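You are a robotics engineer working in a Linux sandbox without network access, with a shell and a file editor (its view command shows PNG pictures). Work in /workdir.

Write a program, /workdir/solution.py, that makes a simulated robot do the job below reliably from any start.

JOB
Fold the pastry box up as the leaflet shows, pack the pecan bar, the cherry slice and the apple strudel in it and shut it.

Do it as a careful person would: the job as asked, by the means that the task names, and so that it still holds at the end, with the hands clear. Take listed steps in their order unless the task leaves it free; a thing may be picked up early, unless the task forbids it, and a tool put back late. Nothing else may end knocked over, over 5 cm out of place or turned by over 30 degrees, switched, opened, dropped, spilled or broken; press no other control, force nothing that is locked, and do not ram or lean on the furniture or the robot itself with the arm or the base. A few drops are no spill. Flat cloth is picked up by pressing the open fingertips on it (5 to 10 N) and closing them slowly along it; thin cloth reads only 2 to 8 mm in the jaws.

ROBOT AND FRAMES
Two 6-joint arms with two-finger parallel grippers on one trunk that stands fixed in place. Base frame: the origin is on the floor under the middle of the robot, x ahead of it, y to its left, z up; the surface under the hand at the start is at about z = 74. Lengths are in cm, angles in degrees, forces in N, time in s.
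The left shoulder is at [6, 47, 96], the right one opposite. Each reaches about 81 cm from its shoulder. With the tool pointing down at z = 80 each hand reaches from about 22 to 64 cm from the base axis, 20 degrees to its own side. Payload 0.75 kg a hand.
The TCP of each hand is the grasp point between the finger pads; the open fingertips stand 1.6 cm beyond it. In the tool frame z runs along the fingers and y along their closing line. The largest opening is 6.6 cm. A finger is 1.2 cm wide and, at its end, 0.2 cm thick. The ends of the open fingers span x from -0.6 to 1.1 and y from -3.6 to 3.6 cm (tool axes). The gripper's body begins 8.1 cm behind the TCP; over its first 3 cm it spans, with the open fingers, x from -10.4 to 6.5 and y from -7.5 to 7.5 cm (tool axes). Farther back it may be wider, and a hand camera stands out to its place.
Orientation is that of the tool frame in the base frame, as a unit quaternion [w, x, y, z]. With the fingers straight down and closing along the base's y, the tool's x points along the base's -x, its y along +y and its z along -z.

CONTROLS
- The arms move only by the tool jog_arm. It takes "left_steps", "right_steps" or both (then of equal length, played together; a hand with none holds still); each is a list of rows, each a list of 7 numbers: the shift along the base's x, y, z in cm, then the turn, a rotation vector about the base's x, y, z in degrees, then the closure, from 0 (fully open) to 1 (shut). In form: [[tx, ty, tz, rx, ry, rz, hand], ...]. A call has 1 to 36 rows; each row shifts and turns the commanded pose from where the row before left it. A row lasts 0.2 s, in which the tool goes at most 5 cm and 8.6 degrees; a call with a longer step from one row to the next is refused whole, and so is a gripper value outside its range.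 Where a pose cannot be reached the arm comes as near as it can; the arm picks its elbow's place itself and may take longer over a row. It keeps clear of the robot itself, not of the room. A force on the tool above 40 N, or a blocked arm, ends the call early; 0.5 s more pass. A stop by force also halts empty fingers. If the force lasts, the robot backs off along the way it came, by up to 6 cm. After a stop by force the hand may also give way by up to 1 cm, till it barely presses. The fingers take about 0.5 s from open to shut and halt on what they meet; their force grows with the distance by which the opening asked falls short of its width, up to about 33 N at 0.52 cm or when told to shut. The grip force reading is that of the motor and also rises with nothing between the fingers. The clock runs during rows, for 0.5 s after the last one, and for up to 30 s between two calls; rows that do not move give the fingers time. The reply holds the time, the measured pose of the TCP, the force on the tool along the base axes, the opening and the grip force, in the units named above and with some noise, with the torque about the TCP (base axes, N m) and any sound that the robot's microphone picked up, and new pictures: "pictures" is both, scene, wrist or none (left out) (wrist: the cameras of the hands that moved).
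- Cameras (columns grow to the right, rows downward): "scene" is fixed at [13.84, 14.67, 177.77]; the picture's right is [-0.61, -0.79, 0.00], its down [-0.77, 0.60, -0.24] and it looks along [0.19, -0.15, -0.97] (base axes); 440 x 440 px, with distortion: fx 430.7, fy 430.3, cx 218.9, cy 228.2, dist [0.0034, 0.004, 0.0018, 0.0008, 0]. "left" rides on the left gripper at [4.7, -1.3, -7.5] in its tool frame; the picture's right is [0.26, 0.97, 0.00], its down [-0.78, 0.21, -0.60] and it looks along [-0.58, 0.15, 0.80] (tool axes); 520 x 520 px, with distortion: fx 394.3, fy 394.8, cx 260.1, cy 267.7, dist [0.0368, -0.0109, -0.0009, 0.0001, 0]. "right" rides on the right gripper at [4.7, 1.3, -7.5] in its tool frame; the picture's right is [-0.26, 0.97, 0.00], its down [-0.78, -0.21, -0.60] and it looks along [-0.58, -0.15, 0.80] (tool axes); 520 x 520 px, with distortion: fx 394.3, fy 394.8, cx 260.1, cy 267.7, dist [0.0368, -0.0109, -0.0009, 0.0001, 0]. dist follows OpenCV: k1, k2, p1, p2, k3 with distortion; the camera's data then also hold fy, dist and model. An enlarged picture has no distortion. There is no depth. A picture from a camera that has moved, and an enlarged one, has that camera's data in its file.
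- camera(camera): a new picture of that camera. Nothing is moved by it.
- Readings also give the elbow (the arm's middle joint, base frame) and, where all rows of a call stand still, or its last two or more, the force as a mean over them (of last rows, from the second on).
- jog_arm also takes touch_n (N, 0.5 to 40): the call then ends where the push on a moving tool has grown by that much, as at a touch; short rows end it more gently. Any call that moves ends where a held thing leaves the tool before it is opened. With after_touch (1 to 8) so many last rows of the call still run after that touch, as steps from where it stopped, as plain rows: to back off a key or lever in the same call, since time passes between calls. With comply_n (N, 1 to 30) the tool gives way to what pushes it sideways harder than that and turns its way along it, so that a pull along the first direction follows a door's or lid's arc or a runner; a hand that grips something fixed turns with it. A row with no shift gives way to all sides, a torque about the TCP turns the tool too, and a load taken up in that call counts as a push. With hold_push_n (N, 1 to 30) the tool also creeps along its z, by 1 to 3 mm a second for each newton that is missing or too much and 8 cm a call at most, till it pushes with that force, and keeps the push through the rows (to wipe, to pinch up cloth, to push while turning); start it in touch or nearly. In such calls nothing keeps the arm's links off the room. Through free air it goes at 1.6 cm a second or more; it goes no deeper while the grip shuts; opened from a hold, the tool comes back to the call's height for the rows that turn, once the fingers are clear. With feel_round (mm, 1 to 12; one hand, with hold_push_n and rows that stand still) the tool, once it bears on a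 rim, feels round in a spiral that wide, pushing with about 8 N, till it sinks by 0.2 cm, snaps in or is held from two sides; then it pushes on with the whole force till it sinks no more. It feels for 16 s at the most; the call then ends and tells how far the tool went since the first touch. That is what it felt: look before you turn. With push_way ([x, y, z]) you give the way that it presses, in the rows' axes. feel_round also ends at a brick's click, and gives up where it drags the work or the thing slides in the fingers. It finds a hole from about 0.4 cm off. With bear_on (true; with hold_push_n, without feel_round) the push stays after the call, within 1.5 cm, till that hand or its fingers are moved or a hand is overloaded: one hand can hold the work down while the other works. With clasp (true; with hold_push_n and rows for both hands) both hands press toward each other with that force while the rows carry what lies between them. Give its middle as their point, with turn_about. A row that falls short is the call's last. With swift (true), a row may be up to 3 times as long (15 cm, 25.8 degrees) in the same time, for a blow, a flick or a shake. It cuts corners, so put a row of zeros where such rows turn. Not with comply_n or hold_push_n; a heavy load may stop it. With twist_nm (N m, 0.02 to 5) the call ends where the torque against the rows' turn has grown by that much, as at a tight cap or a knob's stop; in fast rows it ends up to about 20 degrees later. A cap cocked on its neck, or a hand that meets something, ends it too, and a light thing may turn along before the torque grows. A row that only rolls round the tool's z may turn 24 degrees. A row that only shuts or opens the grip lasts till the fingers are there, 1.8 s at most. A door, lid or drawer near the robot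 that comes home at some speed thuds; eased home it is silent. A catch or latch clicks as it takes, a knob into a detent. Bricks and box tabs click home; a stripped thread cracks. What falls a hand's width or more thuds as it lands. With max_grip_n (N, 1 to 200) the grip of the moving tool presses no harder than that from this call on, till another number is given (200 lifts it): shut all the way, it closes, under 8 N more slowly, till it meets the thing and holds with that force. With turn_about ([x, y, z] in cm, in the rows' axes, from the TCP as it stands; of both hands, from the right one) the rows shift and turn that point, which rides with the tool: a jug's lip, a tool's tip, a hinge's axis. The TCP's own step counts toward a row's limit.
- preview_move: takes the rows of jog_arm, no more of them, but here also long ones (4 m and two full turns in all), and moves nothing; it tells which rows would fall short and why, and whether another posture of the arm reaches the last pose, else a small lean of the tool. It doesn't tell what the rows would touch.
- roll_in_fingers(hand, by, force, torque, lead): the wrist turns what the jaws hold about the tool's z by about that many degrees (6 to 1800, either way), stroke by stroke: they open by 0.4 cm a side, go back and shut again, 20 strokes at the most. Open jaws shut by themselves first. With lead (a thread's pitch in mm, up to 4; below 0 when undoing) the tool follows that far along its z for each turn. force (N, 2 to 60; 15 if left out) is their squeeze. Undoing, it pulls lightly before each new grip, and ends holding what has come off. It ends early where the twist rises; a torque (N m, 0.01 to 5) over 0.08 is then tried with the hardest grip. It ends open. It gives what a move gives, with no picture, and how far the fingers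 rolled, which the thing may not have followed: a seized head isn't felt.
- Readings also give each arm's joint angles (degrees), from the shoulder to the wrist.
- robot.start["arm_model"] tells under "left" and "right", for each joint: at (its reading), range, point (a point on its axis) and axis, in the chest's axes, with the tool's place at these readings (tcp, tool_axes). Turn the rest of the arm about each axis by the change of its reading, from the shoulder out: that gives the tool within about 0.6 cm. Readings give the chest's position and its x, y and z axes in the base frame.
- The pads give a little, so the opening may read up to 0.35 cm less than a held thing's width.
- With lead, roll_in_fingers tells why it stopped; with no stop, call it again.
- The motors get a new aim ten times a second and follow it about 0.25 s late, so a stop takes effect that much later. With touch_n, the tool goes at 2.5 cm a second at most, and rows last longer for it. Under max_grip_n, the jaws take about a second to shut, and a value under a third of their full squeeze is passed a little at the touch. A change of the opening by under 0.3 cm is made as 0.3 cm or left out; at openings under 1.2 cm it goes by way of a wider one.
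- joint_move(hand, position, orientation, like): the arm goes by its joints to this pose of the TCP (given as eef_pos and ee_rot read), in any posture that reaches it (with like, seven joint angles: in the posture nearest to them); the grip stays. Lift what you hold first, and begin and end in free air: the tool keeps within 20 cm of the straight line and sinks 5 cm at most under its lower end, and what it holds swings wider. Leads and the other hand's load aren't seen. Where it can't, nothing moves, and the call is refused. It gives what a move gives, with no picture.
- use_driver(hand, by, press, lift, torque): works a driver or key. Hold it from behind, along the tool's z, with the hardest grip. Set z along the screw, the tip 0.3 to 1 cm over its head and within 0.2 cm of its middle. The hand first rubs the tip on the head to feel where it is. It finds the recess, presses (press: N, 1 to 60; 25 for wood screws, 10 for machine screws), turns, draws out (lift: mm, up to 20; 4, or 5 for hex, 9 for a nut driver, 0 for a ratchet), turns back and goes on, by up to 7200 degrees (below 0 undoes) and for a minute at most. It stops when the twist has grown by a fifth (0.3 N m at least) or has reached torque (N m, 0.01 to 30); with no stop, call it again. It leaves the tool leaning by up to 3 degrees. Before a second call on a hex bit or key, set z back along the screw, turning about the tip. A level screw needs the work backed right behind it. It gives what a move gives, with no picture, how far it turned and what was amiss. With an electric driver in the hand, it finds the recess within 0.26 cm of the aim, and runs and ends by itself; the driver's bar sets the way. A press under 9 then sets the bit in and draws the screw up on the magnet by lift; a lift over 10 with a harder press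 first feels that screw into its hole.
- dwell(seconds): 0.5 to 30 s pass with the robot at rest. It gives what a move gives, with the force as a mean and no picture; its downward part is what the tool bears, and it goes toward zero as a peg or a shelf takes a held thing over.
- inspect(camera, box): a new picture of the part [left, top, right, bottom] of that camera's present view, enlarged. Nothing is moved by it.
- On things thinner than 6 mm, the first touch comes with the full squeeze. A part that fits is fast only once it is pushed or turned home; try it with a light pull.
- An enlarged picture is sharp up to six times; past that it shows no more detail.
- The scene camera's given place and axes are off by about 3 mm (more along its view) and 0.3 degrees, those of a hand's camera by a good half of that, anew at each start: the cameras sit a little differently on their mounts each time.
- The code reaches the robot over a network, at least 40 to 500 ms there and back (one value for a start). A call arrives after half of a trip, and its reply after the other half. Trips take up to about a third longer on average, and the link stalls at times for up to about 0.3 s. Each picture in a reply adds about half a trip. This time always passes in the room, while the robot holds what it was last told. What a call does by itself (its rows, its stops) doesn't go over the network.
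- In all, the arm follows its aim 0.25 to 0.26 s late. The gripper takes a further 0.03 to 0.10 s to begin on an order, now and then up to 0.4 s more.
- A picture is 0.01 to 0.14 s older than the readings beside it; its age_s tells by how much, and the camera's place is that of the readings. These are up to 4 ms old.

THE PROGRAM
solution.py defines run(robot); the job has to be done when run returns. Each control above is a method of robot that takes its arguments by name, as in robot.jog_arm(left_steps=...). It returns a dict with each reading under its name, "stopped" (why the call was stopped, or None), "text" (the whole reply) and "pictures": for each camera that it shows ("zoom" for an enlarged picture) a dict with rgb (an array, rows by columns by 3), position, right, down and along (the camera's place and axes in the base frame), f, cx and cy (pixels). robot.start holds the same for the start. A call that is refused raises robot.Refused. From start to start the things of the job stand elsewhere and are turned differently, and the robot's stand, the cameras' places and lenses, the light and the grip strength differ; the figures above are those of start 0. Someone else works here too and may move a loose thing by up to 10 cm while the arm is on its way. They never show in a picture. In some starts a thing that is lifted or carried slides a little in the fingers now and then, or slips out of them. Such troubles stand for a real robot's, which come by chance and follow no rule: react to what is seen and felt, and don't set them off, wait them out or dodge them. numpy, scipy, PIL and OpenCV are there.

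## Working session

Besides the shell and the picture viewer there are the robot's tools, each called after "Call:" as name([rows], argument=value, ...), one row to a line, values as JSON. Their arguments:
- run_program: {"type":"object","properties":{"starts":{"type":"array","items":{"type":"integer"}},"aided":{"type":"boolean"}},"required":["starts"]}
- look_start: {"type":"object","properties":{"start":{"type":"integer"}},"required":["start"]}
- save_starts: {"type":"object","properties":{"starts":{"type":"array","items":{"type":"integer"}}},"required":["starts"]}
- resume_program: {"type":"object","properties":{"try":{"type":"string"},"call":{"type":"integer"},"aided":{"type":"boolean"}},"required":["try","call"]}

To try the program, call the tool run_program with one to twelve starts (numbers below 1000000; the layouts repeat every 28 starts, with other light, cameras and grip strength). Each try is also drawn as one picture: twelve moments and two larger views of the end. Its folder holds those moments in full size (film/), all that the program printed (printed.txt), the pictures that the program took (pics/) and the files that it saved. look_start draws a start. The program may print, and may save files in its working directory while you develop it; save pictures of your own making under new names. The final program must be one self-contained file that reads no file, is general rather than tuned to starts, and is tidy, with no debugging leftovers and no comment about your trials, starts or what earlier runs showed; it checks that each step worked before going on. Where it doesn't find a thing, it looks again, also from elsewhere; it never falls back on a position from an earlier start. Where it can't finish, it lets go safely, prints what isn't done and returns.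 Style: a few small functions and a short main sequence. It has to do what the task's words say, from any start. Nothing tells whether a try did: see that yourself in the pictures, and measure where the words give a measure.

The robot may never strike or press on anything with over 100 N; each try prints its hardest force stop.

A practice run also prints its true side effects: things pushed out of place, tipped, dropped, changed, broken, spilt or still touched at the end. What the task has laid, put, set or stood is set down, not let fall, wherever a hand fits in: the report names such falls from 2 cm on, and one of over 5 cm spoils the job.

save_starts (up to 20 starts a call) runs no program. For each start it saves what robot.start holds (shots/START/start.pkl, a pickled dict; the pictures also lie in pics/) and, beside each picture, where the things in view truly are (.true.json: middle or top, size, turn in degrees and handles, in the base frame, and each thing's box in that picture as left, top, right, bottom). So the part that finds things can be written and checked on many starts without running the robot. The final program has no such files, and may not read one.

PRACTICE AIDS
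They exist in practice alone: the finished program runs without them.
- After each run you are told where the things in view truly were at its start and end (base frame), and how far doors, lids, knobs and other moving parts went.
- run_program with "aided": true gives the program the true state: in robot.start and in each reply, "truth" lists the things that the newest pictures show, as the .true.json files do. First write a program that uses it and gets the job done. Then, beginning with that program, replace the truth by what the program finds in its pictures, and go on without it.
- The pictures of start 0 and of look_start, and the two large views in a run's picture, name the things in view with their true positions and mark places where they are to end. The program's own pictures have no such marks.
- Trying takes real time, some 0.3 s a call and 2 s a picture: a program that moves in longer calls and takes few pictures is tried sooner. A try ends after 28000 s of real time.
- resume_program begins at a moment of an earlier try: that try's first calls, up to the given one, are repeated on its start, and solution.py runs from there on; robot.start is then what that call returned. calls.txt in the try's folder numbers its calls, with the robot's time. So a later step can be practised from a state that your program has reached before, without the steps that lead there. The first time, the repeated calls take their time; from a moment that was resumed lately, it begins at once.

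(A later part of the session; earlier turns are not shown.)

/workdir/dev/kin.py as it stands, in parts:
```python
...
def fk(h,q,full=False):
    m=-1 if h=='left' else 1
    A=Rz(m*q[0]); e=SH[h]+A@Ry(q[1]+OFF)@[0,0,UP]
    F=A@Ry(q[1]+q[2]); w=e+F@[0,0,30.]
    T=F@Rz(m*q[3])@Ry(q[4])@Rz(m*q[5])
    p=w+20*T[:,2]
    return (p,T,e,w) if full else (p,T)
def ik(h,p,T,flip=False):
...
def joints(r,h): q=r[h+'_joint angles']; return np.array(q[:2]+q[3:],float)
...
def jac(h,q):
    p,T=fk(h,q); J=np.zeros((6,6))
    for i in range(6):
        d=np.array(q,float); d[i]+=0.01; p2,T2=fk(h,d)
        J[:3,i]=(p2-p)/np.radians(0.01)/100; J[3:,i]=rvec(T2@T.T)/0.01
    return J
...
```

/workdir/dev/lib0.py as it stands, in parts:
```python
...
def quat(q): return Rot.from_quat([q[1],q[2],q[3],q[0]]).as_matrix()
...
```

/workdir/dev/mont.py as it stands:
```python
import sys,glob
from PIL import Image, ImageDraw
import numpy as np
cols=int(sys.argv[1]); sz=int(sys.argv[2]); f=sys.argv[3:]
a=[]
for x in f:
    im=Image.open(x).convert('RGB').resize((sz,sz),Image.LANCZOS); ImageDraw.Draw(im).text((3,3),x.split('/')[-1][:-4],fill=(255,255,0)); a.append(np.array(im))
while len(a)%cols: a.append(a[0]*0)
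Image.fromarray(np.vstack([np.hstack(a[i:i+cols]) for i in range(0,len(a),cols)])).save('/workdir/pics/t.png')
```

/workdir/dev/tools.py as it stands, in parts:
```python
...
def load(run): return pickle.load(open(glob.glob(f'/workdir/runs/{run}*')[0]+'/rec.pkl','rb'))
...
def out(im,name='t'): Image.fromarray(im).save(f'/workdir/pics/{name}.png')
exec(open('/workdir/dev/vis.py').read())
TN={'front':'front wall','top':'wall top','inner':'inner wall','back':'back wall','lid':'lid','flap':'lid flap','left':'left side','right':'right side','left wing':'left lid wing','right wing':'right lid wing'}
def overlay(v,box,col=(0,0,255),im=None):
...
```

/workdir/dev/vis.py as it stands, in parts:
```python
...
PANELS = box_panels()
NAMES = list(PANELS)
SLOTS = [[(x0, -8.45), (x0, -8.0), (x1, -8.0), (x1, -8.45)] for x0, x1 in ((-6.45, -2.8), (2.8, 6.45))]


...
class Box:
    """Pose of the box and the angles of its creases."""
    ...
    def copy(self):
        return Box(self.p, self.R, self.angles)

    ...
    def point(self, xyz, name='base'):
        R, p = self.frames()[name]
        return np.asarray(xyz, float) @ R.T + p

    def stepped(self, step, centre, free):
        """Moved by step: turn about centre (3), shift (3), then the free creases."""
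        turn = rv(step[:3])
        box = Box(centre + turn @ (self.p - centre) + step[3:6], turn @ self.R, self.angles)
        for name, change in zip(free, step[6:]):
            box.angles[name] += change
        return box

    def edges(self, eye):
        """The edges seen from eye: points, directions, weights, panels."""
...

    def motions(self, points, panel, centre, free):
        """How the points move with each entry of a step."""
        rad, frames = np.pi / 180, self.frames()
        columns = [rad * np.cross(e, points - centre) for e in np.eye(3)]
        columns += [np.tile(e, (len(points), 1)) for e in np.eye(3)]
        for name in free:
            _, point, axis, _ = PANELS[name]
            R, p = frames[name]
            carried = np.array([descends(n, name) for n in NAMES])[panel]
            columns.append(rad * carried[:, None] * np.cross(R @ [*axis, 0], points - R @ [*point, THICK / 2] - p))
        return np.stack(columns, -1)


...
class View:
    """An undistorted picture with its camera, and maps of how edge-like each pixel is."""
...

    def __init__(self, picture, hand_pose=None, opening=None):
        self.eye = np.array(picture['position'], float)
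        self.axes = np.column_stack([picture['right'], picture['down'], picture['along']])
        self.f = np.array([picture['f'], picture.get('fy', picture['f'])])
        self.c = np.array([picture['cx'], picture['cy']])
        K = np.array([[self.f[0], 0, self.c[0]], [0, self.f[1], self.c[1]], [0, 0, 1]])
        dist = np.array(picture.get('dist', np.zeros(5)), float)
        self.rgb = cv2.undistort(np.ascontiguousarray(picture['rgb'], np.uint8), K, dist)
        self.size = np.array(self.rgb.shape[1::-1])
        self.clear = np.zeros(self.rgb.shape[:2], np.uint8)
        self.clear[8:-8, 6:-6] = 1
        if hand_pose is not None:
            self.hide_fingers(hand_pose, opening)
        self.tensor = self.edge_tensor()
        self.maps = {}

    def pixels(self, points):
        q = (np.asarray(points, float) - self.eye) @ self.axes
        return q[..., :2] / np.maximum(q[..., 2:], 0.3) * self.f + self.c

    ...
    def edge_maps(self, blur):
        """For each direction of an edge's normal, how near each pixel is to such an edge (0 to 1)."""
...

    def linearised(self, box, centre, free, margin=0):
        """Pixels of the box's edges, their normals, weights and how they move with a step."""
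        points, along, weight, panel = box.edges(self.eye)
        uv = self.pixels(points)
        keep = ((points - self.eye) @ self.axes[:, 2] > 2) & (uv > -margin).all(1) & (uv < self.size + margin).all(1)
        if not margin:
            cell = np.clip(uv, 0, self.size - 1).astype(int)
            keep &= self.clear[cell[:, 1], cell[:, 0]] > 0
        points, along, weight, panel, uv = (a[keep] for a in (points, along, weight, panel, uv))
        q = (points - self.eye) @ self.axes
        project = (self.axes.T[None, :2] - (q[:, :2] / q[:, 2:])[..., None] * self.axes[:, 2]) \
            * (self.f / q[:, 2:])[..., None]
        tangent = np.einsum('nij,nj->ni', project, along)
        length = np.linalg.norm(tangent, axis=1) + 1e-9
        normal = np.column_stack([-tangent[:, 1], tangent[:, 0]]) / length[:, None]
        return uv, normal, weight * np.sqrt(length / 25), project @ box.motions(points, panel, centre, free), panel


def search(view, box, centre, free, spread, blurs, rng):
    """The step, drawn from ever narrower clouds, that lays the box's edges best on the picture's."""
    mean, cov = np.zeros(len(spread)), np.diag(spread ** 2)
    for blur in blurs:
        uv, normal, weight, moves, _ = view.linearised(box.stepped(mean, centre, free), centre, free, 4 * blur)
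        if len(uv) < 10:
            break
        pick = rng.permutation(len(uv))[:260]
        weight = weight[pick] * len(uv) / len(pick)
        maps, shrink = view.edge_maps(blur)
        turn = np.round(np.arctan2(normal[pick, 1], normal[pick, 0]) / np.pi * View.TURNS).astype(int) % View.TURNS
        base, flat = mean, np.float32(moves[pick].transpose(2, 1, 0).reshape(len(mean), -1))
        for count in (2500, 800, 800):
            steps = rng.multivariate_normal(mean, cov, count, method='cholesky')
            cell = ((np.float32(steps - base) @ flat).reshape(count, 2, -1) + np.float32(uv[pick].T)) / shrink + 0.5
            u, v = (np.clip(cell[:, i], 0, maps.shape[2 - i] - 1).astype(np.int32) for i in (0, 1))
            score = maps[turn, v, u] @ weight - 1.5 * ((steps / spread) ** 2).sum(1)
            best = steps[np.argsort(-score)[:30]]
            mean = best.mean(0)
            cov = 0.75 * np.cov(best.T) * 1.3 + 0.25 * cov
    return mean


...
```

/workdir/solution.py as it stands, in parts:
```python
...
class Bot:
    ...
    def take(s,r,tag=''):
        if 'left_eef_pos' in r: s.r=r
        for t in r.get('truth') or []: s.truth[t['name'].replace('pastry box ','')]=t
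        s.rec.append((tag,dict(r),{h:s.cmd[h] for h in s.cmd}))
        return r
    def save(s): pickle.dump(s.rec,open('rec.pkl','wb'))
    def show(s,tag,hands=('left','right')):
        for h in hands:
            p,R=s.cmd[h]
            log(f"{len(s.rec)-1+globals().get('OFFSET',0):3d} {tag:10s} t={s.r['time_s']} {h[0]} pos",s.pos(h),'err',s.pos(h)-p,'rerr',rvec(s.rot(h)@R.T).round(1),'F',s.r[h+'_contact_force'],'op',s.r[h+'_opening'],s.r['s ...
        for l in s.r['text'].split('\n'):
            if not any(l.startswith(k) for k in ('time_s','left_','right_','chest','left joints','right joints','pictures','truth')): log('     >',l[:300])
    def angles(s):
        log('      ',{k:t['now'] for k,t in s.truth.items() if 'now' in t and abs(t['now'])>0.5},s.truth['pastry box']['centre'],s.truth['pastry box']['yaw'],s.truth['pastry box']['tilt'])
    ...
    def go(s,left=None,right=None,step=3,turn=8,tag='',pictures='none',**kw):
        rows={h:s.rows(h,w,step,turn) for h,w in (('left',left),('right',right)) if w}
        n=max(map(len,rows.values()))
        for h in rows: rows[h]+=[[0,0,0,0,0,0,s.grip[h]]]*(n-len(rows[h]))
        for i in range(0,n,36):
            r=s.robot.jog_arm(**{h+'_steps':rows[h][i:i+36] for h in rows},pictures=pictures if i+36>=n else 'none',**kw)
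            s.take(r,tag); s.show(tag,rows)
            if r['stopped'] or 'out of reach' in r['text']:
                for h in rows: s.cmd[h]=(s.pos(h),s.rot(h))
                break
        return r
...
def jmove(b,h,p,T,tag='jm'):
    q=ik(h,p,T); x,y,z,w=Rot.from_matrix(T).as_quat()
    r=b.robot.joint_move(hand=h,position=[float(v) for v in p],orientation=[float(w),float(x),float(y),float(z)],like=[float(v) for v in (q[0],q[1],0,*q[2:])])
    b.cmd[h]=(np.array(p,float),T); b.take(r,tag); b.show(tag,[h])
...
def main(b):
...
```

```bash
cd /workdir/dev; cat > t.py <<'E'
exec(open('/workdir/dev/tools.py').read())
for run in ('021_start2/','021_start15'):
    rec=pickle.load(open(f'/workdir/runs/{run}/rec.pkl','rb')); last=None
    for tag,r,c in rec[:26]:
        if 'left_eef_pos' not in r: continue
        q=ik('left',np.array(r['left_eef_pos']),quat(r['left_ee_rot'])); qc=ik('left',*c['left'])
        if last is not None: print(f'{tag:6s}','move',(qc-last).round(0),'cmd-q',(qc-q).round(2),'q',q[1:3].round(0),(q-joints(r,'left')).round(1) if tag=='over1' else '')
        last=qc
E
python3 t.py
```

```text
jm     move [-12. -28.  45.  -0. -18. -23.] cmd-q [-0.04 -1.24  0.05 -0.13 -0.28 -0.23] q [ -4. 105.] 
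over1  move [0. 0. 0. 0. 0. 0.] cmd-q [-0.06 -1.21 -0.04 -0.13 -0.22 -0.13] q [ -4. 105.] [-0.  -0.  -0.1  0.   0.1  0.1]
jm     move [-30.  13. -16.   0.   3.  60.] cmd-q [-0.01 -0.44 -0.49  0.05 -0.24  0.43] q [ 8. 89.] 
over2  move [0. 0. 0. 0. 0. 0.] cmd-q [-0.03 -0.49 -0.41  0.05 -0.28  0.41] q [ 8. 89.] 
jm     move [ 23.  13. -16. -19.  14.  22.] cmd-q [-0.12 -0.2  -0.92 -0.36  0.28  0.04] q [21. 74.] 
over3  move [0. 0. 0. 0. 0. 0.] cmd-q [-0.01 -0.27 -0.8  -0.32  0.24  0.09] q [21. 74.] 
jm     move [   8.   13.  -23.   19.   -1. -171.] cmd-q [ 0.19 -0.54 -0.51  0.23 -0.1  -0.24] q [34. 50.] 
over4  move [0. 0. 0. 0. 0. 0.] cmd-q [ 0.18 -0.56 -0.47  0.23 -0.12 -0.24] q [34. 50.] 
jm     move [  4. -14.  54.   0. -40. 184.] cmd-q [ 0.11 -1.59 -0.04 -0.12 -0.08  0.38] q [ 21. 104.] 
left   move [ 0.  3.  1.  0. -4.  0.] cmd-q [ 0.09 -0.21  0.2  -0.03 -0.32  0.3 ] q [ 22. 105.] 
       move [ 0. -8. -6.  0. 13.  0.] cmd-q [ 0.16 -1.51 -0.7  -0.13  0.26  0.25] q [ 16. 100.] 
jm     move [-14.  36. -51.   0.  15. -14.] cmd-q [-0.01 -0.18 -1.26  0.05  0.52 -0.14] q [50. 50.] 
right  move [ 0.  1.  2.  0. -3.  0.] cmd-q [ 0.01 -0.26 -0.36 -0.01  0.04  0.04] q [52. 51.] 
       move [  0.  -3. -10.   0.  13.   0.] cmd-q [ 0.03 -1.78 -1.9   0.01  1.   -0.1 ] q [51. 43.] 
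jm     move [ 18.  12. -13.   0.   1. -72.] cmd-q [-0.04 -0.67 -0.35 -0.07 -0.04 -0.13] q [62. 28.] 
inner  move [ 0.  0.  4.  0. -4.  0.] cmd-q [-0.   -0.48 -0.4  -0.05 -0.02 -0.09] q [62. 32.] Traceback (most recent call last):
  File "/workdir/dev/t.py", line 7, in <module>
    if last is not None: print(f'{tag:6s}','move',(qc-last).round(0),'cmd-q',(qc-q).round(2),'q',q[1:3].round(0),(q-joints(r,'left')).round(1) if tag=='over1' else '')
                                                   ~~^~~~~
TypeError: unsupported operand type(s) for -: 'NoneType' and 'float'
```

```bash
cd /workdir/dev; cat > t.py <<'E'
exec(open('/workdir/dev/tools.py').read())
for runs in (['021_start2/'],['021_start15'],['021_start22'],['020_start26']):
  X=[]
  for run in runs:
    rec=pickle.load(open(f'/workdir/runs/{run}/rec.pkl','rb')); last=None; sg=np.zeros(6)
    for tag,r,c in rec[1:]:
        if 'left_eef_pos' not in r: continue
        q=ik('left',np.array(r['left_eef_pos']),quat(r['left_ee_rot'])); qc=ik('left',*c['left'])
        if q is None or qc is None or q[2]<25: last=None; continue
        J=jac('left',q); tau=-J.T@np.r_[r['left_contact_force'],r['left_torque']]
        if last is not None:
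            d=qc-last; sg=np.where(abs(d)>1.5,np.sign(d),np.where(abs(d)>0.05,0,sg))
            p,T,e,w=fk('left',q,True)
            X.append((qc-q,tau,sg.copy(),[J[2,j] for j in range(6)],q))
        last=qc
  E,TA,SG,JZ,Q=map(np.array,zip(*X)); print(runs,len(E))
  for j in range(6):
    A=np.column_stack([TA[:,j],JZ[:,j],np.ones(len(E))]); x=np.linalg.lstsq(A,E[:,j],rcond=None)[0]
    k=SG[:,j]!=0
    B=np.column_stack([SG[:,j],JZ[:,j],np.ones(len(E))])[k]; y=np.linalg.lstsq(B,E[k,j],rcond=None)[0]
    print(j+1,'deg/Nm,deg/m,c',x,'rms %.2f'%np.std(A@x-E[:,j]),'| band,deg/m,c',y,'rms %.2f'%np.std(B@y-E[k,j]))
E
python3 t.py
```

```text
['021_start2/'] 34
1 deg/Nm,deg/m,c [-0.08  0.    0.03] rms 0.13 | band,deg/m,c [0.05 0.   0.02] rms 0.12
2 deg/Nm,deg/m,c [ 0.33 -0.03 -0.78] rms 0.56 | band,deg/m,c [0.75 2.49 0.03] rms 0.24
3 deg/Nm,deg/m,c [0.12 1.65 0.11] rms 0.42 | band,deg/m,c [ 0.3   0.82 -0.12] rms 0.41
4 deg/Nm,deg/m,c [-0.03  5.25 -0.  ] rms 0.15 | band,deg/m,c [  12.69 -402.31  -12.7 ] rms 0.05
5 deg/Nm,deg/m,c [-0.   11.73 -0.1 ] rms 0.29 | band,deg/m,c [ 0.15  5.03 -0.05] rms 0.28
6 deg/Nm,deg/m,c [ 5.77  0.   -0.04] rms 0.24 | band,deg/m,c [0.23 0.   0.12] rms 0.24
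['021_start15'] 36
1 deg/Nm,deg/m,c [ 0.15  0.   -0.02] rms 0.11 | band,deg/m,c [ 0.03  0.   -0.03] rms 0.11
2 deg/Nm,deg/m,c [ 0.31 -0.49 -0.8 ] rms 0.52 | band,deg/m,c [0.67 2.32 0.11] rms 0.21
3 deg/Nm,deg/m,c [0.18 3.19 0.28] rms 0.37 | band,deg/m,c [0.4  2.75 0.13] rms 0.32
4 deg/Nm,deg/m,c [0.05 3.23 0.03] rms 0.12 | band,deg/m,c [   8.48 -365.76   -8.48] rms 0.04
5 deg/Nm,deg/m,c [-0.05  5.28  0.09] rms 0.33 | band,deg/m,c [ 0.28 -1.9   0.17] rms 0.24
6 deg/Nm,deg/m,c [ 3.63  0.   -0.07] rms 0.22 | band,deg/m,c [ 0.2   0.   -0.08] rms 0.16
['021_start22'] 30
1 deg/Nm,deg/m,c [0.19 0.   0.06] rms 0.11 | band,deg/m,c [0.01 0.   0.06] rms 0.12
2 deg/Nm,deg/m,c [ 0.31 -1.01 -1.14] rms 0.54 | band,deg/m,c [ 0.69  2.17 -0.03] rms 0.21
3 deg/Nm,deg/m,c [ 0.17  1.32 -0.05] rms 0.20 | band,deg/m,c [ 0.41  0.85 -0.19] rms 0.17
4 deg/Nm,deg/m,c [ 0.54  3.76 -0.  ] rms 0.10 | band,deg/m,c [   7.64 -390.01   -7.65] rms 0.03
5 deg/Nm,deg/m,c [-0.03  2.59  0.04] rms 0.27 | band,deg/m,c [ 0.19 -1.91  0.12] rms 0.22
6 deg/Nm,deg/m,c [0.44 0.   0.03] rms 0.20 | band,deg/m,c [0.08 0.   0.03] rms 0.19
['020_start26'] 27
1 deg/Nm,deg/m,c [ 0.38  0.   -0.17] rms 0.22 | band,deg/m,c [-0.    0.   -0.21] rms 0.14
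2 deg/Nm,deg/m,c [-0.01 23.06 11.28] rms 0.15 | band,deg/m,c [ 0.06 28.32 13.47] rms 0.13
3 deg/Nm,deg/m,c [ 0.2  -5.51 -1.35] rms 0.28 | band,deg/m,c [-0.01 -2.45 -0.11] rms 0.35
4 deg/Nm,deg/m,c [ 0.7   4.41 -0.13] rms 0.15 | band,deg/m,c [  0.31 -18.99   0.16] rms 0.15
5 deg/Nm,deg/m,c [0.57 6.12 0.03] rms 0.49 | band,deg/m,c [ 0.28  6.71 -0.31] rms 0.24
6 deg/Nm,deg/m,c [ 3.75  0.   -0.21] rms 0.32 | band,deg/m,c [-0.54  0.   -0.35] rms 0.40
```

```bash
cd /workdir/dev; mkdir -p src; cat > src/10_geo.py <<'E'
"""Folds the pastry box, packs the three pastries in it and shuts it.

Lengths are in cm and angles in degrees. The box's own frame has its origin under the middle of
the base, X across the box, Y toward the lid and Z up.
"""
import cv2
import numpy as np
from scipy.spatial.transform import Rotation
import pickle, copy, time, traceback  #dev
np.set_printoptions(precision=2, suppress=True, linewidth=200)  #dev
LOG = open('log.txt', 'w')  #dev
def log(*a): print(*a, file=LOG, flush=True)  #dev

TABLE = 74.0
UP = np.array([0.0, 0.0, 1.0])


class Trouble(Exception):
    """A step did not work."""


# ---------------------------------------------------------------- geometry and the arms' joints
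def rv(v):
    angle = np.linalg.norm(v) * np.pi / 180
    if angle < 1e-12:
        return np.eye(3)
    x, y, z = unit(v)
    cross = np.array([[0, -z, y], [z, 0, -x], [-y, x, 0]])
    return np.eye(3) + np.sin(angle) * cross + (1 - np.cos(angle)) * cross @ cross


def rvec(R):
    return Rotation.from_matrix(R).as_rotvec(degrees=True)


def Rx(a):
    return rv([a, 0, 0])


def Ry(a):
    return rv([0, a, 0])


def Rz(a):
    return rv([0, 0, a])


def sind(a):
    return np.sin(np.radians(a))


def cosd(a):
    return np.cos(np.radians(a))


def atand(y, x):
    return np.degrees(np.arctan2(y, x))


def unit(v):
    return np.asarray(v, float) / np.linalg.norm(v)


def frame(z, y):
    """The tool's axes with the fingers along z and the closing line as near to y as can be."""
    z = unit(z)
    y = unit(y - z * (z @ y))
    return np.column_stack([np.cross(y, z), y, z])


SHOULDER = {'left': np.array([6, 47, 96.0]), 'right': np.array([6, -47, 96.0])}
SENSE = {'left': np.array([-1, 1, 1, -1, 1, -1]), 'right': np.ones(6)}
UPPER_ARM, CRANK, FOREARM, WRIST = np.hypot(30, 6), atand(6, 30), 30.0, 20.0
LIMITS = np.array([[-175, 175], [-104, 70], [CRANK + 6, 178], [-175, 175], [4, 126], [-175, 175]])


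def chain(hand, q):
    """Elbow, wrist, TCP and tool axes at these joint angles."""
    q = q * SENSE[hand]
    elbow = SHOULDER[hand] + UPPER_ARM * (Rz(q[0]) @ Ry(q[1] + CRANK))[:, 2]
    forearm = Rz(q[0]) @ Ry(q[1] + q[2])
    wrist = elbow + FOREARM * forearm[:, 2]
    R = forearm @ Rz(q[3]) @ Ry(q[4]) @ Rz(q[5])
    return elbow, wrist, wrist + WRIST * R[:, 2], R


def fk(hand, q):
    return chain(hand, q)[2:]


def ik(hand, p, R):
    """Joint angles for a pose; beyond reach, those of the stretched arm."""
    d = p - WRIST * R[:, 2] - SHOULDER[hand]
    bend = np.degrees(np.arccos(np.clip((d @ d - UPPER_ARM ** 2 - FOREARM ** 2) / (2 * UPPER_ARM * FOREARM), -1, 1)))
    lean = atand(np.hypot(d[0], d[1]), d[2]) - atand(FOREARM * sind(bend), UPPER_ARM + FOREARM * cosd(bend))
    swing = atand(d[1], d[0])
    W = (Rz(swing) @ Ry(lean + bend)).T @ R
    return SENSE[hand] * [swing, lean - CRANK, bend + CRANK, atand(W[1, 2], W[0, 2]),
                          atand(np.hypot(W[0, 2], W[1, 2]), W[2, 2]), atand(W[2, 1], -W[2, 0])]


def leeway(q):
    """Degrees to the nearest joint limit; below 0 the pose is out of reach."""
    return min((q - LIMITS[:, 0]).min(), (LIMITS[:, 1] - q).min())


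def jacobian(hand, q):
    """Turn and shift of the tool for one degree of each joint."""
    p, R = fk(hand, q)
    moved = [fk(hand, q + 0.01 * e) for e in np.eye(6)]
    return 100 * np.array([[*rvec(R2 @ R.T), *(p2 - p)] for p2, R2 in moved]).T


def fingertip(side=0, opening=0.0):
    """The inner edge of a fingertip (side 1 or -1), or the point between both, in the tool frame."""
    return np.array([0.42, side * opening / 2, 1.6])


def put(point, place, R):
    """The pose, with axes R, that has the given point of the tool at the given place."""
    return np.asarray(place, float) - R @ point, R


E
python3 - <<'E'
s=open('/workdir/dev/vis.py').read()
i=s.index('def search(')
s=s[:i]
s=s.replace('''    def stepped(self, step, centre, free):
        """Moved by step: turn about centre (3), shift (3), then the free creases."""''','''    def stepped(self, step, centre):
        """Moved by step: turn about centre (3), shift (3), then each crease."""''').replace("zip(free, step[6:])","zip(CREASES, step[6:])")
s=s.replace("def motions(self, points, panel, centre, free)","def motions(self, points, panel, centre)").replace("for name in free:","for name in CREASES:")
s=s.replace("def linearised(self, box, centre, free, margin=0)","def linearised(self, box, centre, margin=0)").replace("box.motions(points, panel, centre, free)","box.motions(points, panel, centre)")
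s=s.replace("NAMES = list(PANELS)\n","NAMES = list(PANELS)\nCREASES = NAMES[1:]\n")
s=s.replace('''    def __init__(self, picture, hand_pose=None, opening=None):
        self.eye = np.array(picture['position'], float)
        self.axes = np.column_stack([picture['right'], picture['down'], picture['along']])
''','''    def __init__(self, picture, eye, axes, hand_pose=None, opening=None):
        self.eye, self.axes = eye, axes
''')
s+='''def search(view, box, centre, prior, blurs, rng):
    """The step, drawn from ever narrower clouds, that lays the box's edges best on the picture's."""
    mean, cov, stiffness = np.zeros(len(prior)), prior, np.linalg.inv(prior)
    for blur in blurs:
        uv, normal, weight, moves, _ = view.linearised(box.stepped(mean, centre), centre, 4 * blur)
        if len(uv) < 10:
            break
        pick = rng.permutation(len(uv))[:260]
        weight = weight[pick] * len(uv) / len(pick)
        maps, shrink = view.edge_maps(blur)
        turn = np.round(atand(normal[pick, 1], normal[pick, 0]) / 180 * View.TURNS).astype(int) % View.TURNS
        base, flat = mean, np.float32(moves[pick].transpose(2, 1, 0).reshape(len(mean), -1))
        for count in (2500, 800, 800):
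            steps = rng.multivariate_normal(mean, cov, count, method='cholesky')
            cell = ((np.float32(steps - base) @ flat).reshape(count, 2, -1) + np.float32(uv[pick].T)) / shrink + 0.5
            u, v = (np.clip(cell[:, i], 0, maps.shape[2 - i] - 1).astype(np.int32) for i in (0, 1))
            score = maps[turn, v, u] @ weight - 0.7 * ((steps @ stiffness) * steps).sum(1)
            best = steps[np.argsort(-score)[:40]]
            mean, cov = best.mean(0), 0.9 * np.cov(best.T) + 0.25 * cov
    return mean


def polish(view, box, centre, prior, step):
    """Least squares on the nearest edges: the step, its covariance, and the points' support and weight."""
    stiffness = np.linalg.inv(prior)
    for reach in (7, 5, 4, 3, 3):
        uv, normal, weight, moves, panel = view.linearised(box.stepped(step, centre), centre)
        if len(uv) < 10:
            return step, prior, 0 * weight, weight, panel
        offsets = np.arange(-reach, reach + 0.1, 0.5)
        at = np.float32(uv[:, None] + offsets[:, None] * normal[:, None])
        tensor = cv2.remap(view.tensor, at[..., 0], at[..., 1], cv2.INTER_LINEAR)
        nx, ny = normal.T
        power = np.einsum('nkc,cn->nk', tensor, [nx * nx - ny * ny, 2 * nx * ny, 0 * nx - 0.4]).clip(0) / 0.6
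        peak = np.zeros_like(power, bool)
        peak[:, 1:-1] = (power[:, 1:-1] >= power[:, :-2]) & (power[:, 1:-1] > power[:, 2:])
        strength = peak * power / (tensor[..., 2] + 0.025 ** 2) * np.exp(-2 * (offsets / reach) ** 2)
        miss, support = offsets[strength.argmax(1)], strength.max(1)
        J, w = np.einsum('ni,nip->np', normal, moves), 0.1 * weight * support
        H = (J.T * w) @ J + stiffness
        step = step + np.linalg.solve(H, J.T @ (w * miss) - stiffness @ step)
    return step, np.linalg.inv(H), support, weight, panel


def fit(view, box, centre, prior, tries=3):
    """The step from the given box to the one in the picture, its covariance and the share of edges found."""
    rng, found = np.random.default_rng(0), []
    for attempt in range(tries + 1):
        step = np.zeros(len(prior))
        if attempt:
            step = search(view, box, centre, prior, (16, 8, 4, 2)[(attempt - 1) % 3:], rng)
        step, cov, support, weight, panel = polish(view, box, centre, prior, step)
        score = (support - 0.1) @ weight - 0.7 * step @ np.linalg.solve(prior, step)
        found.append((score, step, cov, support @ weight / (weight.sum() + 10)))
    view.scores = [round(f[0]) for f in found]  #dev
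    return max(found, key=lambda f: f[0])[1:]


'''
open('/workdir/dev/src/20_vis.py','w').write(s)
E
cat > src/30_arm.py <<'E'
# ---------------------------------------------------------------- the arms
OPEN = 6.6
FRICTION = np.array([0.08, 0.68, 0.38, 0.15, 0.2, 0.15])


class Arm:
    """Moves one hand in true poses: makes up for its joints' offsets, sag and friction."""

    def __init__(self, cell, hand):
        self.cell, self.hand = cell, hand
        self.errors = np.zeros(12)
        self.way, self.trim = np.zeros(6), np.zeros(6)
        self.grip = 0.0
        self.forget_aim()

    def read(self, name):
        return np.array(self.cell.reply[f'{self.hand}_{name}'], float)

    def read_pose(self):
        return self.read('eef_pos'), Rotation.from_quat(np.roll(self.read('ee_rot'), -1)).as_matrix()

    def read_joints(self):
        return ik(self.hand, *self.read_pose())

    def forget_aim(self):
        self.sent, self.q = self.read_pose(), self.read_joints()

    def true(self, q):
        p, R = fk(self.hand, q + self.errors[:6])
        return p + self.errors[6:9], R

    def pose(self):
        return self.true(self.read_joints())

    def goal(self):
        return self.true(self.q)

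    def joints(self, p, R):
        return ik(self.hand, p - self.errors[6:9], R) - self.errors[:6]

    def leeway(self, *poses):
        return min(leeway(self.joints(p, R)) for p, R in poses)

    def aim(self, q):
        """The pose to ask for so that the joints come to rest at q."""
        self.way = np.clip(self.way + (q - self.q) / 0.2, -1, 1)
        self.q = q
        elbow, _, tcp, _ = chain(self.hand, q)
        sag = np.zeros(6)
        sag[1:3] = -0.023 * np.hypot(*(tcp - SHOULDER[self.hand])[:2]), -0.012 * np.hypot(*(tcp - elbow)[:2])
        return fk(self.hand, np.clip(q + sag + FRICTION * self.way + self.trim, *LIMITS.T))

    def row(self, q):
        p, R = self.aim(q)
        row = [*(p - self.sent[0]), *rvec(R @ self.sent[1].T), self.grip]
        self.sent = p, R
        return [float(x) for x in row]

    def follow(self, poses, step=3.0, turn=6.0, rest=0, **options):
        """Straight through the poses; a pose may have a new opening as its third entry."""
        path, (p, R), grip = [], self.goal(), self.grip
        for pose in poses:
            shift, spin = pose[0] - p, rvec(pose[1] @ R.T)
            new_grip = float(np.clip(1 - pose[2] / OPEN, 0, 1)) if len(pose) > 2 else grip
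            n = int(max(np.linalg.norm(shift) / step, np.linalg.norm(spin) / turn)) + 1
            path += [(self.joints(p + t * shift, rv(t * spin) @ R), grip + t * (new_grip - grip))
                     for t in np.arange(1, n + 1) / n]
            p, R, grip = pose[0], pose[1], new_grip
        return self.play(path + path[-1:] * rest, **options)

    def play(self, path, **options):
        """Runs (joints, grip) pairs. Tells whether the arm got through them."""
        if min(leeway(q) for q, _ in path) < -1:
            raise Trouble(f'the {self.hand} hand cannot reach')
        for start in range(0, len(path), 36):
            rows = []
            for q, self.grip in path[start:start + 36]:
                rows.append(self.row(q))
            reply = self.cell.call('jog_arm', **{self.hand + '_steps': rows}, pictures='none', **options)
            self.cell.trace(self)  #dev
            if reply['stopped'] or 'out of reach' in reply['text']:
                self.forget_aim()
                return False
        return True

    def move(self, p, R, **options):
        return self.follow([(p, R)], **options)

    def swing(self, p, R):
        """A long way through free air, the wrist going round the way that its joints allow."""
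        start, end = self.q, self.joints(p, R)
        p0 = self.goal()[0]
        n = int(max(np.linalg.norm(p - p0) / 3.2, np.abs(end - start)[[0, 3, 4, 5]].sum() / 7)) + 1
        path = []
        for t in np.arange(1, n + 1) / n:
            q = start + t * (end - start)
            straight = self.joints(p0 + t * (p - p0), self.true(q)[1])
            path.append((straight if leeway(straight) > 0 else q, self.grip))
        return self.play(path)

    def settle(self, within=0.15, tries=3):
        """Takes out what the hand is still off its goal, in free air."""
        for _ in range(tries):
            (p, R), (p0, R0) = self.pose(), self.goal()
            if np.linalg.norm(p - p0) < within and np.linalg.norm(rvec(R @ R0.T)) < 4 * within:
                break
            miss = self.q - self.read_joints()
            wrong = np.abs(miss) > 0.06
            self.trim = np.clip(self.trim + np.where(miss * self.way > 0.5 * np.abs(miss), miss, 0.4 * miss) * wrong, -1.5, 1.5)
            self.way = np.where(wrong, np.sign(miss), self.way)
            self.play([(self.q, self.grip)])

    def set_opening(self, opening, rest=2, **options):
        self.grip = float(np.clip(1 - opening / OPEN, 0, 1))
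        return self.play([(self.q, self.grip)] * (1 + rest), **options)

    def wake(self):
        """Gives the arm a first aim that is known exactly."""
        p, R = self.aim(self.q)
        self.cell.call('joint_move', hand=self.hand, position=p.tolist(),
                       orientation=np.roll(Rotation.from_matrix(R).as_quat(), 1).tolist())
        self.sent = p, R

    def view(self):
        """A new picture from this hand's camera, placed where the camera truly is."""
        picture = self.cell.call('camera', camera=self.hand)['pictures'][self.hand]
        return self.placed(picture)

    def placed(self, picture):
        (p0, R0), (p, R) = self.read_pose(), self.pose()
        eye = p + R @ (R0.T @ (picture['position'] - p0) + self.errors[9:])
        axes = R @ R0.T @ np.column_stack([picture['right'], picture['down'], picture['along']])
        return View(picture, eye, axes, (p, R), self.read('opening'))


class Cell:
    """The robot, and one estimate (a Kalman filter) of both arms' errors and the box's state."""
    ERRORS = {'left': slice(0, 12), 'right': slice(12, 24)}
    BOX = 24

    def __init__(self, robot):
        self.robot, self.reply = robot, robot.start
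        self.calls, self.truth, self.verbose, self.shots = 0, {}, 0, []  #dev
        self.take_truth()  #dev
        self.left, self.right = Arm(self, 'left'), Arm(self, 'right')
        self.box = Box([40, 12, TABLE], np.eye(3))
        arm = [1, 0.6, 0.6, 2.8, 2.5, 2.8, 0.6, 0.4, 0.3, 0.15, 0.15, 0.15]
        self.cov = np.diag(np.array(arm * 2 + [9, 9, 25] + [0.1] * len(CREASES)) ** 2)

    def call(self, name, **arguments):
        reply = getattr(self.robot, name)(**arguments)
        self.reply = {**self.reply, **reply}
        self.calls += 1; self.take_truth()  #dev
        return reply

    def doubt(self, shift=0.0, turn=0.0, **creases):
        """Notes that the box may have been moved, and its creases bent, by about so much."""
        spread = [shift, shift, turn] + [creases.get(name.replace(' ', '_'), 0) for name in CREASES]
        self.cov[self.BOX:, self.BOX:] += np.diag(np.square(spread))

    def expect(self, name, angle, spread):
        """Notes where a crease should be now."""
        i = self.BOX + 3 + CREASES.index(name)
        self.cov[i] = self.cov[:, i] = 0
        self.box.angles[name], self.cov[i, i] = angle, spread ** 2

    def spread(self, name):
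        return np.sqrt(self.cov.diagonal()[self.BOX + 3 + CREASES.index(name)])

    def look(self, arm, view=None, tries=3):
        """Fits the box to a picture from the hand's camera. Tells whether it was found there."""
        view = view or arm.view()
        p, R = arm.pose()
        A, errors = np.zeros((6 + len(CREASES), len(self.cov))), self.ERRORS[arm.hand]
        A[:6, errors] = -np.hstack([jacobian(arm.hand, arm.read_joints()), np.eye(6)[:, 3:], np.vstack([0 * R, R])])
        A[3:5, self.BOX:self.BOX + 2] = np.eye(2)
        A[:6, self.BOX + 2] = [*UP, *np.cross(UP, p - self.box.p) * np.pi / 180]
        A[6:, self.BOX + 3:] = np.eye(len(CREASES))
        prior = A @ self.cov @ A.T + np.diag(np.square([0.25] * 3 + [0.06] * 3 + [0.3] * len(CREASES)))
        step, cov, quality = fit(view, self.box, p, prior, tries)
        self.shot(view, self.box.stepped(step, p), quality)  #dev
        if quality < 0.45:
            log('   look FAILED', round(quality, 2), view.scores)  #dev
            return False
        gain = self.cov @ A.T @ np.linalg.inv(prior)
        change = gain @ step
        self.cov = self.cov - gain @ (prior - cov) @ gain.T
        for other in (self.left, self.right):
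            other.errors += change[self.ERRORS[other.hand]]
        x, y, yaw, *angles = change[self.BOX:]
        self.box = self.box.stepped(np.array([0, 0, yaw, x, y, 0, *angles]), self.box.p)
        self.compare(f'look{len(self.shots) - 1} q={quality:.2f} {view.scores} step {step[:6].round(1)}')  #dev
        return True

    def at(self, *xyz):
        return self.box.point(xyz)


E
cat > src/90_dev.py <<'E'
TN={'front':'front wall','top':'wall top','inner':'inner wall','back':'back wall','lid':'lid','flap':'lid flap','left':'left side','right':'right side','left wing':'left lid wing','right wing':'right lid wing'}
SHORT={n:''.join(w[0] for w in n.split()).upper() if ' ' in n else n for n in NAMES}
def take_truth(s):
    for t in s.reply.get('truth') or []: s.truth[t['name'].replace('pastry box ','')]=t
def true_angles(s): return {n:s.truth[TN.get(n,n)]['now'] for n in CREASES if TN.get(n,n) in s.truth}
def state(s):
    t=s.truth.get('pastry box')
    return (' '.join(f'{SHORT[n]}={a:.1f}' for n,a in true_angles(s).items() if abs(a)>0.6)+f" @{t['centre'][0]},{t['centre'][1]},{t['yaw']:.0f}"+(f" z{t['centre'][2]} tilt{t['tilt']}" if t['tilt'] or t['centre'][2]>74.25 else '')) if t else ''
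def trace(s,arm,force=False):
    r=s.reply; extra=[l[:160] for l in r['text'].split('\n') if not any(l.startswith(k) for k in ('time_s','left_','right_','chest','left joints','right joints','pictures','truth'))]
    if s.verbose or force or extra or r['stopped']:
        (p,R),(p0,R0)=arm.pose(),arm.goal(); B=s.box.R
        log(f"{s.calls:3d} {arm.hand[0]} tip",(B.T@(p+R@fingertip()-s.box.p)).round(1),'e',(B.T@(p-p0)).round(2),(B.T@rvec(R@R0.T)).round(1),'F',(B.T@arm.read('contact_force')).round(0),'M',(B.T@arm.read('torque')).round(1),f"op {arm.read('opening'):.2f}/{arm.read('grip_force'):.0f}",state(s),r['stopped'] or '',*extra)
def compare(s,tag):
    ta=true_angles(s); t=s.truth.get('pastry box'); yaw=atand(s.box.R[1,0],s.box.R[0,0])
    log(f'{s.calls:3d}  ',tag,('err '+str(np.array([*(s.box.p[:2]-t['centre'][:2]),yaw-t['yaw']]).round(1))) if t else f'box {s.box.p[:2]} {yaw:.1f}',' '.join(f"{SHORT[n]}={a:.0f}±{s.spread(n):.0f}"+(f'({ta[n]:.0f})' if n in ta else '') for n,a in s.box.angles.items() if n!='base' and (s.spread(n)>1.5 or abs(a-ta.get(n,0))>1.5)))
def overlay(v,box,col=(0,0,255)):
    im=v.rgb.copy(); uv=v.linearised(box,box.p)[0]
    for (x,y) in uv: cv2.circle(im,(int(x*4+.5),int(y*4+.5)),4,col,-1,cv2.LINE_AA,2)
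    return im
def shot(s,view,box,quality):
    n=len(s.shots); s.shots.append(s.calls)
    cv2.imwrite(f'fit_{s.calls:04d}.jpg',overlay(view,box)[...,::-1])
def snapshot(s):
    d={k:v for k,v in s.__dict__.items() if k not in('robot','reply','left','right','box')}
    d['box']=(s.box.p,s.box.R,s.box.angles)
    for h in('left','right'): d[h]={k:v for k,v in getattr(s,h).__dict__.items() if k!='cell'}
    return d
def mark(s,name):
    log(f'==== {name} call {s.calls} t={s.reply["time_s"]}',state(s)); pickle.dump(snapshot(s),open(f'ck_{name}.pkl','wb'))
def restore(s,d):
    s.box=Box(*d.pop('box'))
    for h in('left','right'): getattr(s,h).__dict__.update(d.pop(h))
    s.__dict__.update(d); s.take_truth()
def zoom(s,P=None,half=14):
    p=s.reply['pictures'].get('scene') if 0 else getattr(s,'scene_cam',None)
    if p is None:
        p=s.call('camera',camera='scene')['pictures']['scene']; p=s.scene_cam={k:v for k,v in p.items() if k!='rgb'}
    P=s.at(0,0,2) if P is None else P
    Q=(P-p['position'])@np.column_stack([p['right'],p['down'],p['along']]); u=p['f']*Q[:2]/Q[2]+[p['cx'],p['cy']]
    w=half*p['f']/Q[2]; u=np.clip(u,w,440-w)
    r=s.call('inspect',camera='scene',box=[int(x) for x in (u[0]-w,u[1]-w,u[0]+w,u[1]+w)])
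    cv2.imwrite(f'fit_{s.calls:04d}.jpg',r['pictures']['zoom']['rgb'][...,::-1])
for f in (take_truth,trace,compare,shot,mark,zoom): setattr(Cell,f.__name__,f)
def run(robot):
    cell=Cell(robot)
    if 'RESUME' in globals():
        import base64; restore(cell,pickle.loads(base64.b64decode(RESUME)))
    try: main(cell)
    except Exception: log(traceback.format_exc()[-900:])
    log('==== end call',cell.calls,'t',cell.reply['time_s'],state(cell))
E
cat > b.sh <<'E'
#!/bin/bash
# b.sh main.py [run checkpoint]: dev build
cd /workdir/dev; cat src/[1-7]*.py src/90_dev.py $1 > /workdir/solution.py
if [ -n "$2" ]; then python3 - $2 $3 >> /workdir/solution.py <<'P'
import sys,glob,base64,pickle
f=glob.glob(f'/workdir/runs/{sys.argv[1]}*/ck_{sys.argv[2]}.pkl')[0]; b=open(f,'rb').read()
print(f'RESUME={base64.b64encode(b)!r}'); print(f.split('/')[-2],'call',pickle.loads(b)['calls'],file=sys.stderr)
P
fi
python3 -m py_compile /workdir/solution.py
E
cat > l.sh <<'E'
#!/bin/bash
# l.sh [cols size n]: log and fit pictures of the last run (or of R=glob)
d=$(ls -d /workdir/runs/${R:-*} | tail -1); echo $d; cut -c1-${W:-210} $d/log.txt | tail -n ${N:-150}; tail -5 $d/printed.txt
f=$(ls $d/fit_*.jpg 2>/dev/null| tail -n ${3:-8}); [ -n "$f" ] && python3 /workdir/dev/mont.py ${1:-4} ${2:-340} $f; true
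E
chmod +x b.sh l.sh
cat > off.py <<'E'
import os,glob,json,sys; os.chdir('/tmp')
for f in sorted(glob.glob('/workdir/dev/src/*.py')):
    if not f.endswith('80_main.py'): exec(compile(open(f).read(),f,'exec'))
from PIL import Image
def out(im,name='t'): Image.fromarray(im).save(f'/workdir/pics/{name}.png')
def sheet(ims,cols,sz=None,name='t'):
    ims=[cv2.resize(i,(sz,sz),interpolation=cv2.INTER_AREA) if sz else i for i in ims]
    while len(ims)%cols: ims.append(ims[0]*0)
    out(np.vstack([np.hstack(ims[i:i+cols]) for i in range(0,len(ims),cols)]),name)
class Fake:
    def __init__(s,n):
        s.start=pickle.load(open(f'/workdir/shots/{n}/start.pkl','rb')); s.th={}
        for f in glob.glob(f'/workdir/shots/{n}/pics/*.true.json'):
            for t in json.load(open(f))['things']: s.th[t['name']]=t
E
cat > t.py <<'E'
exec(open('/workdir/dev/off.py').read())
for n in range(28):
    r=Fake(n); c=Cell(r); t0=time.time()
    v=c.left.placed(r.start['pictures']['left']); ok=c.look(c.left,v,tries=9)
    t=r.th['pastry box']; print(n,ok,v.scores,(c.box.p[:2]-t['centre'][:2]).round(1),round(atand(c.box.R[1,0],c.box.R[0,0])-t['yaw'],1),f'{time.time()-t0:.1f}')
E
python3 t.py
```

```text
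0 False [5, 22, 30, 4, 22, 31, 20, 1, 4, 8] [ 5.  -1.6] -14.0 0.8
1 False [2, 29, 15, 4, 17, 29, 16, 10, 18, 21] [-7.7 -6.9] -6.0 0.7
2 False [-5, 40, 48, 33, 7, 43, 36, 54, 44, 33] [0.7 0.2] 11.0 0.7
3 False [-22, -7, 0, -15, 2, -8, -20, -16, -8, 0] [-0.9  2.9] 43.0 0.7
4 False [-1, 19, 21, 21, 10, 21, 22, 4, 23, 16] [8.8 3.5] 6.0 0.7
5 False [-18, 39, 38, 12, 39, -6, 6, 24, 35, -2] [-1.4  0.1] 32.0 0.7
6 False [5, 75, -12, 7, 78, -10, -13, 86, 16, -5] [ 8.2 -8.1] -21.0 0.7
7 False [-10, 7, 31, 2, 58, -4, -7, 5, 21, 7] [-10.9  -4.6] -3.0 0.7
8 False [-8, 5, -2, 8, 21, -10, 8, 5, -3, -7] [-6.2 -0.1] -19.0 0.7
9 False [-10, -4, 43, 30, 54, 64, 19, -11, 56, 20] [ 9.5 -3.8] 11.0 0.7
10 False [-10, 28, 27, 24, 30, 32, 16, 7, 1, -6] [-3.9 13.4] 16.0 0.7
11 False [7, 15, -10, -16, -7, -6, -6, -11, 11, 3] [ 4.7 -6.9] 12.0 0.7
12 True [-8, 40, 4, 124, 5, -7, 314, 5, 10, 17] [ 0.  -0.9] -1.3 0.7
13 False [2, 69, -9, -19, 14, 9, 11, 39, 3, -6] [ 6.7 -8.6] -25.0 0.7
14 False [-20, -5, 21, 7, -13, 8, -12, 6, -12, 0] [ 4.2 -6.8] 17.0 0.7
15 False [3, 28, -6, -3, 6, 17, -4, 31, 5, 21] [-0.1 -7.1] -15.0 0.7
16 False [-15, 58, 38, 14, -16, -4, 16, 49, 16, 12] [-7.1 -5.1] 10.0 0.7
17 False [-10, 8, -16, 24, -2, 15, 1, -8, 23, -2] [-6.7  8. ] -13.0 0.7
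18 False [-12, -17, 0, 53, -17, -4, 16, -10, -17, -15] [-6.8  1.2] 16.0 0.7
19 False [1, 2, 9, -5, 4, 16, 15, -10, 2, -7] [ 3.5 -6.1] 6.0 0.7
20 False [-11, -14, 13, 38, 14, 31, 44, 41, 54, 50] [-4.8  7.6] 11.0 0.7
21 False [0, 11, 39, -12, 56, 2, -3, 5, 13, 7] [-10.7   0.4] 6.0 0.7
22 False [-14, 7, 5, -3, -3, 2, 15, -17, -19, 20] [-6.6 -8.1] -27.0 0.7
23 False [-8, 6, 30, -1, 15, -9, 0, 9, 19, 7] [6.5 8.5] -16.0 0.7
24 False [-4, 7, 38, 33, 38, 30, 24, 5, 35, 32] [-9.  -5.8] 20.0 0.7
25 False [-3, 3, 16, 5, -1, 5, 1, -4, 36, 3] [ 3.8 -3.9] -14.0 0.7
26 False [5, 8, -6, 19, -12, 20, 7, 0, 3, 1] [-6.4 10.7] 0.0 0.7
27 False [-13, 19, 17, 31, 46, 14, 30, 37, 12, 1] [9.6 4.9] 17.0 0.7
```

```bash
cd /workdir/dev; cat >> src/20_vis.py <<'E'
def candidates(view, box, reach, turn, count=6):
    """The likeliest places of the box within reach and turn of the given one."""
    maps, shrink = view.edge_maps(16)
    maps = maps - 0.8 * maps.mean(0)
    ticks = np.arange(-reach, reach + 0.1, 1.2)
    shifts = np.array([(x, y, 0) for x in ticks for y in ticks])
    found = []
    for yaw in np.arange(-turn, turn + 0.1, 4):
        turned = Box(box.p, Rz(yaw) @ box.R, box.angles)
        points, along, weight, _ = (a[::7] for a in turned.edges(view.eye))
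        uv = view.pixels(points + shifts[:, None])
        tangent = view.pixels(points + 0.1 * along + shifts[:, None]) - uv
        way = np.round(atand(tangent[..., 0], -tangent[..., 1]) / 180 * View.TURNS).astype(int) % View.TURNS
        u, v = (np.clip(uv[..., i] / shrink + 0.5, 0, maps.shape[2 - i] - 1).astype(int) for i in (0, 1))
        score = maps[way, v, u] @ weight
        found += [(score[i], yaw, shifts[i]) for i in np.argsort(-score)[:12]]
    best = []
    for _, yaw, shift in sorted(found, key=lambda f: -f[0]):
        if len(best) < count and all(np.linalg.norm(shift - s) + abs(yaw - y) / 3 > 4 for y, s in best):
            best.append((yaw, shift))
    return [Box(box.p + shift, Rz(yaw) @ box.R, box.angles) for yaw, shift in best]


E
python3 - <<'E'
s=open('/workdir/dev/src/30_arm.py').read()
old=s[s.index('    def look(self'):s.index('        gain = self.cov')]
new='''    def look(self, arm, view=None, reach=0, turn=0):
        """Fits the box to a picture from the hand's camera. Tells whether it was found there.

        With reach and turn it is sought that far from where it was thought to be."""
        view = view or arm.view()
        p, R = arm.pose()
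        cov, found = self.cov.copy(), []
        if reach:
            place = slice(self.BOX, self.BOX + 3)
            cov[place] = cov[:, place] = 0
            cov[place, place] = np.diag(np.square([2.5, 2.5, 6]))
        for box in candidates(view, self.box, reach, turn) if reach else [self.box]:
            A = np.zeros((6 + len(CREASES), len(cov)))
            A[:6, self.ERRORS[arm.hand]] = -np.hstack(
                [jacobian(arm.hand, arm.read_joints()), np.eye(6)[:, 3:], np.vstack([0 * R, R])])
            A[3:5, self.BOX:self.BOX + 2] = np.eye(2)
            A[:6, self.BOX + 2] = [*UP, *np.cross(UP, p - box.p) * np.pi / 180]
            A[6:, self.BOX + 3:] = np.eye(len(CREASES))
            prior = A @ cov @ A.T + np.diag(np.square([0.25] * 3 + [0.06] * 3 + [0.3] * len(CREASES)))
            found.append((*fit(view, box, p, prior), box, A, prior))
        score, step, posterior, quality, box, A, prior = max(found, key=lambda f: f[0])
        self.shot(view, box.stepped(step, p), quality)  #dev
        if quality < 0.45:
            log('   look FAILED', round(quality, 2), view.scores)  #dev
            return False
        self.box, self.cov = box, cov
'''
s=s.replace(old,new).replace("(prior - cov)","(prior - posterior)")
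s=s.replace("q={quality:.2f} {view.scores}","q={quality:.2f} {round(score)} {view.scores}")
open('/workdir/dev/src/30_arm.py','w').write(s)
s=open('/workdir/dev/src/20_vis.py').read()
s=s.replace("key=lambda f: f[0])[1:]","key=lambda f: f[0])").replace('"""The step from the given box to the one in the picture, its covariance and the share of edges found."""','"""A score, the step from this box to the one in the picture, its covariance, and the share of edges found."""')
open('/workdir/dev/src/20_vis.py','w').write(s)
E
cat > t.py <<'E'
exec(open('/workdir/dev/off.py').read())
for n in range(28):
    r=Fake(n); c=Cell(r); t0=time.time()
    v=c.left.placed(r.start['pictures']['left']); ok=c.look(c.left,v,22,60)
    t=r.th['pastry box']; print(n,ok,(c.box.p[:2]-t['centre'][:2]).round(1),round(atand(c.box.R[1,0],c.box.R[0,0])-t['yaw'],1),f'{time.time()-t0:.1f}',open('/tmp/log.txt').read().split('\n')[-2][:40])
E
python3 t.py
```

```text
0 True [ 0.  -0.4] -0.0 2.2   0   look0 q=0.81 136 [-5, 7, 2, 15] st
1 True [0.2 0.6] 2.2 2.1   0   look0 q=0.77 280 [44, 26, 38, 47] 
2 True [ 0.5 -1.4] -4.2 2.1   0   look0 q=0.82 333 [28, 70, 66, 78] 
3 True [-0.7  0.1] 1.4 2.1   0   look0 q=0.77 268 [26, 266, 266, 26
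4 True [-0.1 -0.1] -1.9 2.1   0   look0 q=0.72 144 [143, 144, 144, 1
5 True [-0.1 -0.1] 0.2 2.1   0   look0 q=0.82 304 [19, 63, 34, 25] 
6 True [-0.3  0.2] -3.6 2.1   0   look0 q=0.75 160 [160, 160, 160, 1
7 True [0.7 1.1] 1.7 2.0   0   look0 q=0.74 262 [28, 259, 261, 26
8 True [-0.7 -0.2] 1.2 2.1   0   look0 q=0.79 261 [13, 19, 20, 16] 
9 False [ 9.5 -3.8] 11.0 2.1    look FAILED 0.26 [9, 31, 22, 28]
10 True [0.3 0.3] -0.4 2.0   0   look0 q=0.76 211 [-5, 205, 205, 29
11 True [ 0.1 -0.2] -2.4 2.0   0   look0 q=0.71 134 [13, -44, 38, 12]
12 True [ 0.3 -0.6] -1.1 2.0   0   look0 q=0.78 320 [31, 318, 318, 31
13 True [ 0.3 -0.8] 1.3 2.0   0   look0 q=0.81 177 [-5, 30, 25, 30] 
14 True [-0.3 -0.5] -1.8 2.1   0   look0 q=0.74 222 [-3, 18, 30, 22] 
15 True [-0.   0.4] 2.3 1.9   0   look0 q=0.75 158 [45, 69, 60, 47] 
16 True [0.5 0.8] 1.6 2.1   0   look0 q=0.75 284 [19, 17, 12, 37] 
17 True [0.5 1. ] 2.7 2.0   0   look0 q=0.80 307 [16, 46, 35, 34] 
18 True [ 0.4 -0.4] -3.4 2.0   0   look0 q=0.79 242 [38, 237, 237, 23
19 True [-0.  -0.8] -1.6 2.0   0   look0 q=0.77 197 [27, 34, 35, 33] 
20 True [-0.2 -0.4] 1.0 2.1   0   look0 q=0.76 304 [29, 298, 298, 29
21 True [-0.3 -0. ] 0.8 2.0   0   look0 q=0.78 330 [9, 16, 12, 23] s
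22 True [-0.5 -0.1] 1.3 2.0   0   look0 q=0.80 265 [34, 50, 12, 36] 
23 True [-0.3 -0.2] 0.7 2.0   0   look0 q=0.79 180 [19, 45, 46, 37] 
24 True [0.9 0.5] -0.7 1.9   0   look0 q=0.79 248 [17, 247, 247, 24
25 False [ 3.8 -3.9] -14.0 2.0    look FAILED 0.24 [10, 40, 24, 31]
26 True [1.  1.1] 0.6 2.0   0   look0 q=0.78 239 [38, 49, 47, 49] 
27 False [9.6 4.9] 17.0 2.1    look FAILED 0.27 [8, 35, 31, 5]
```

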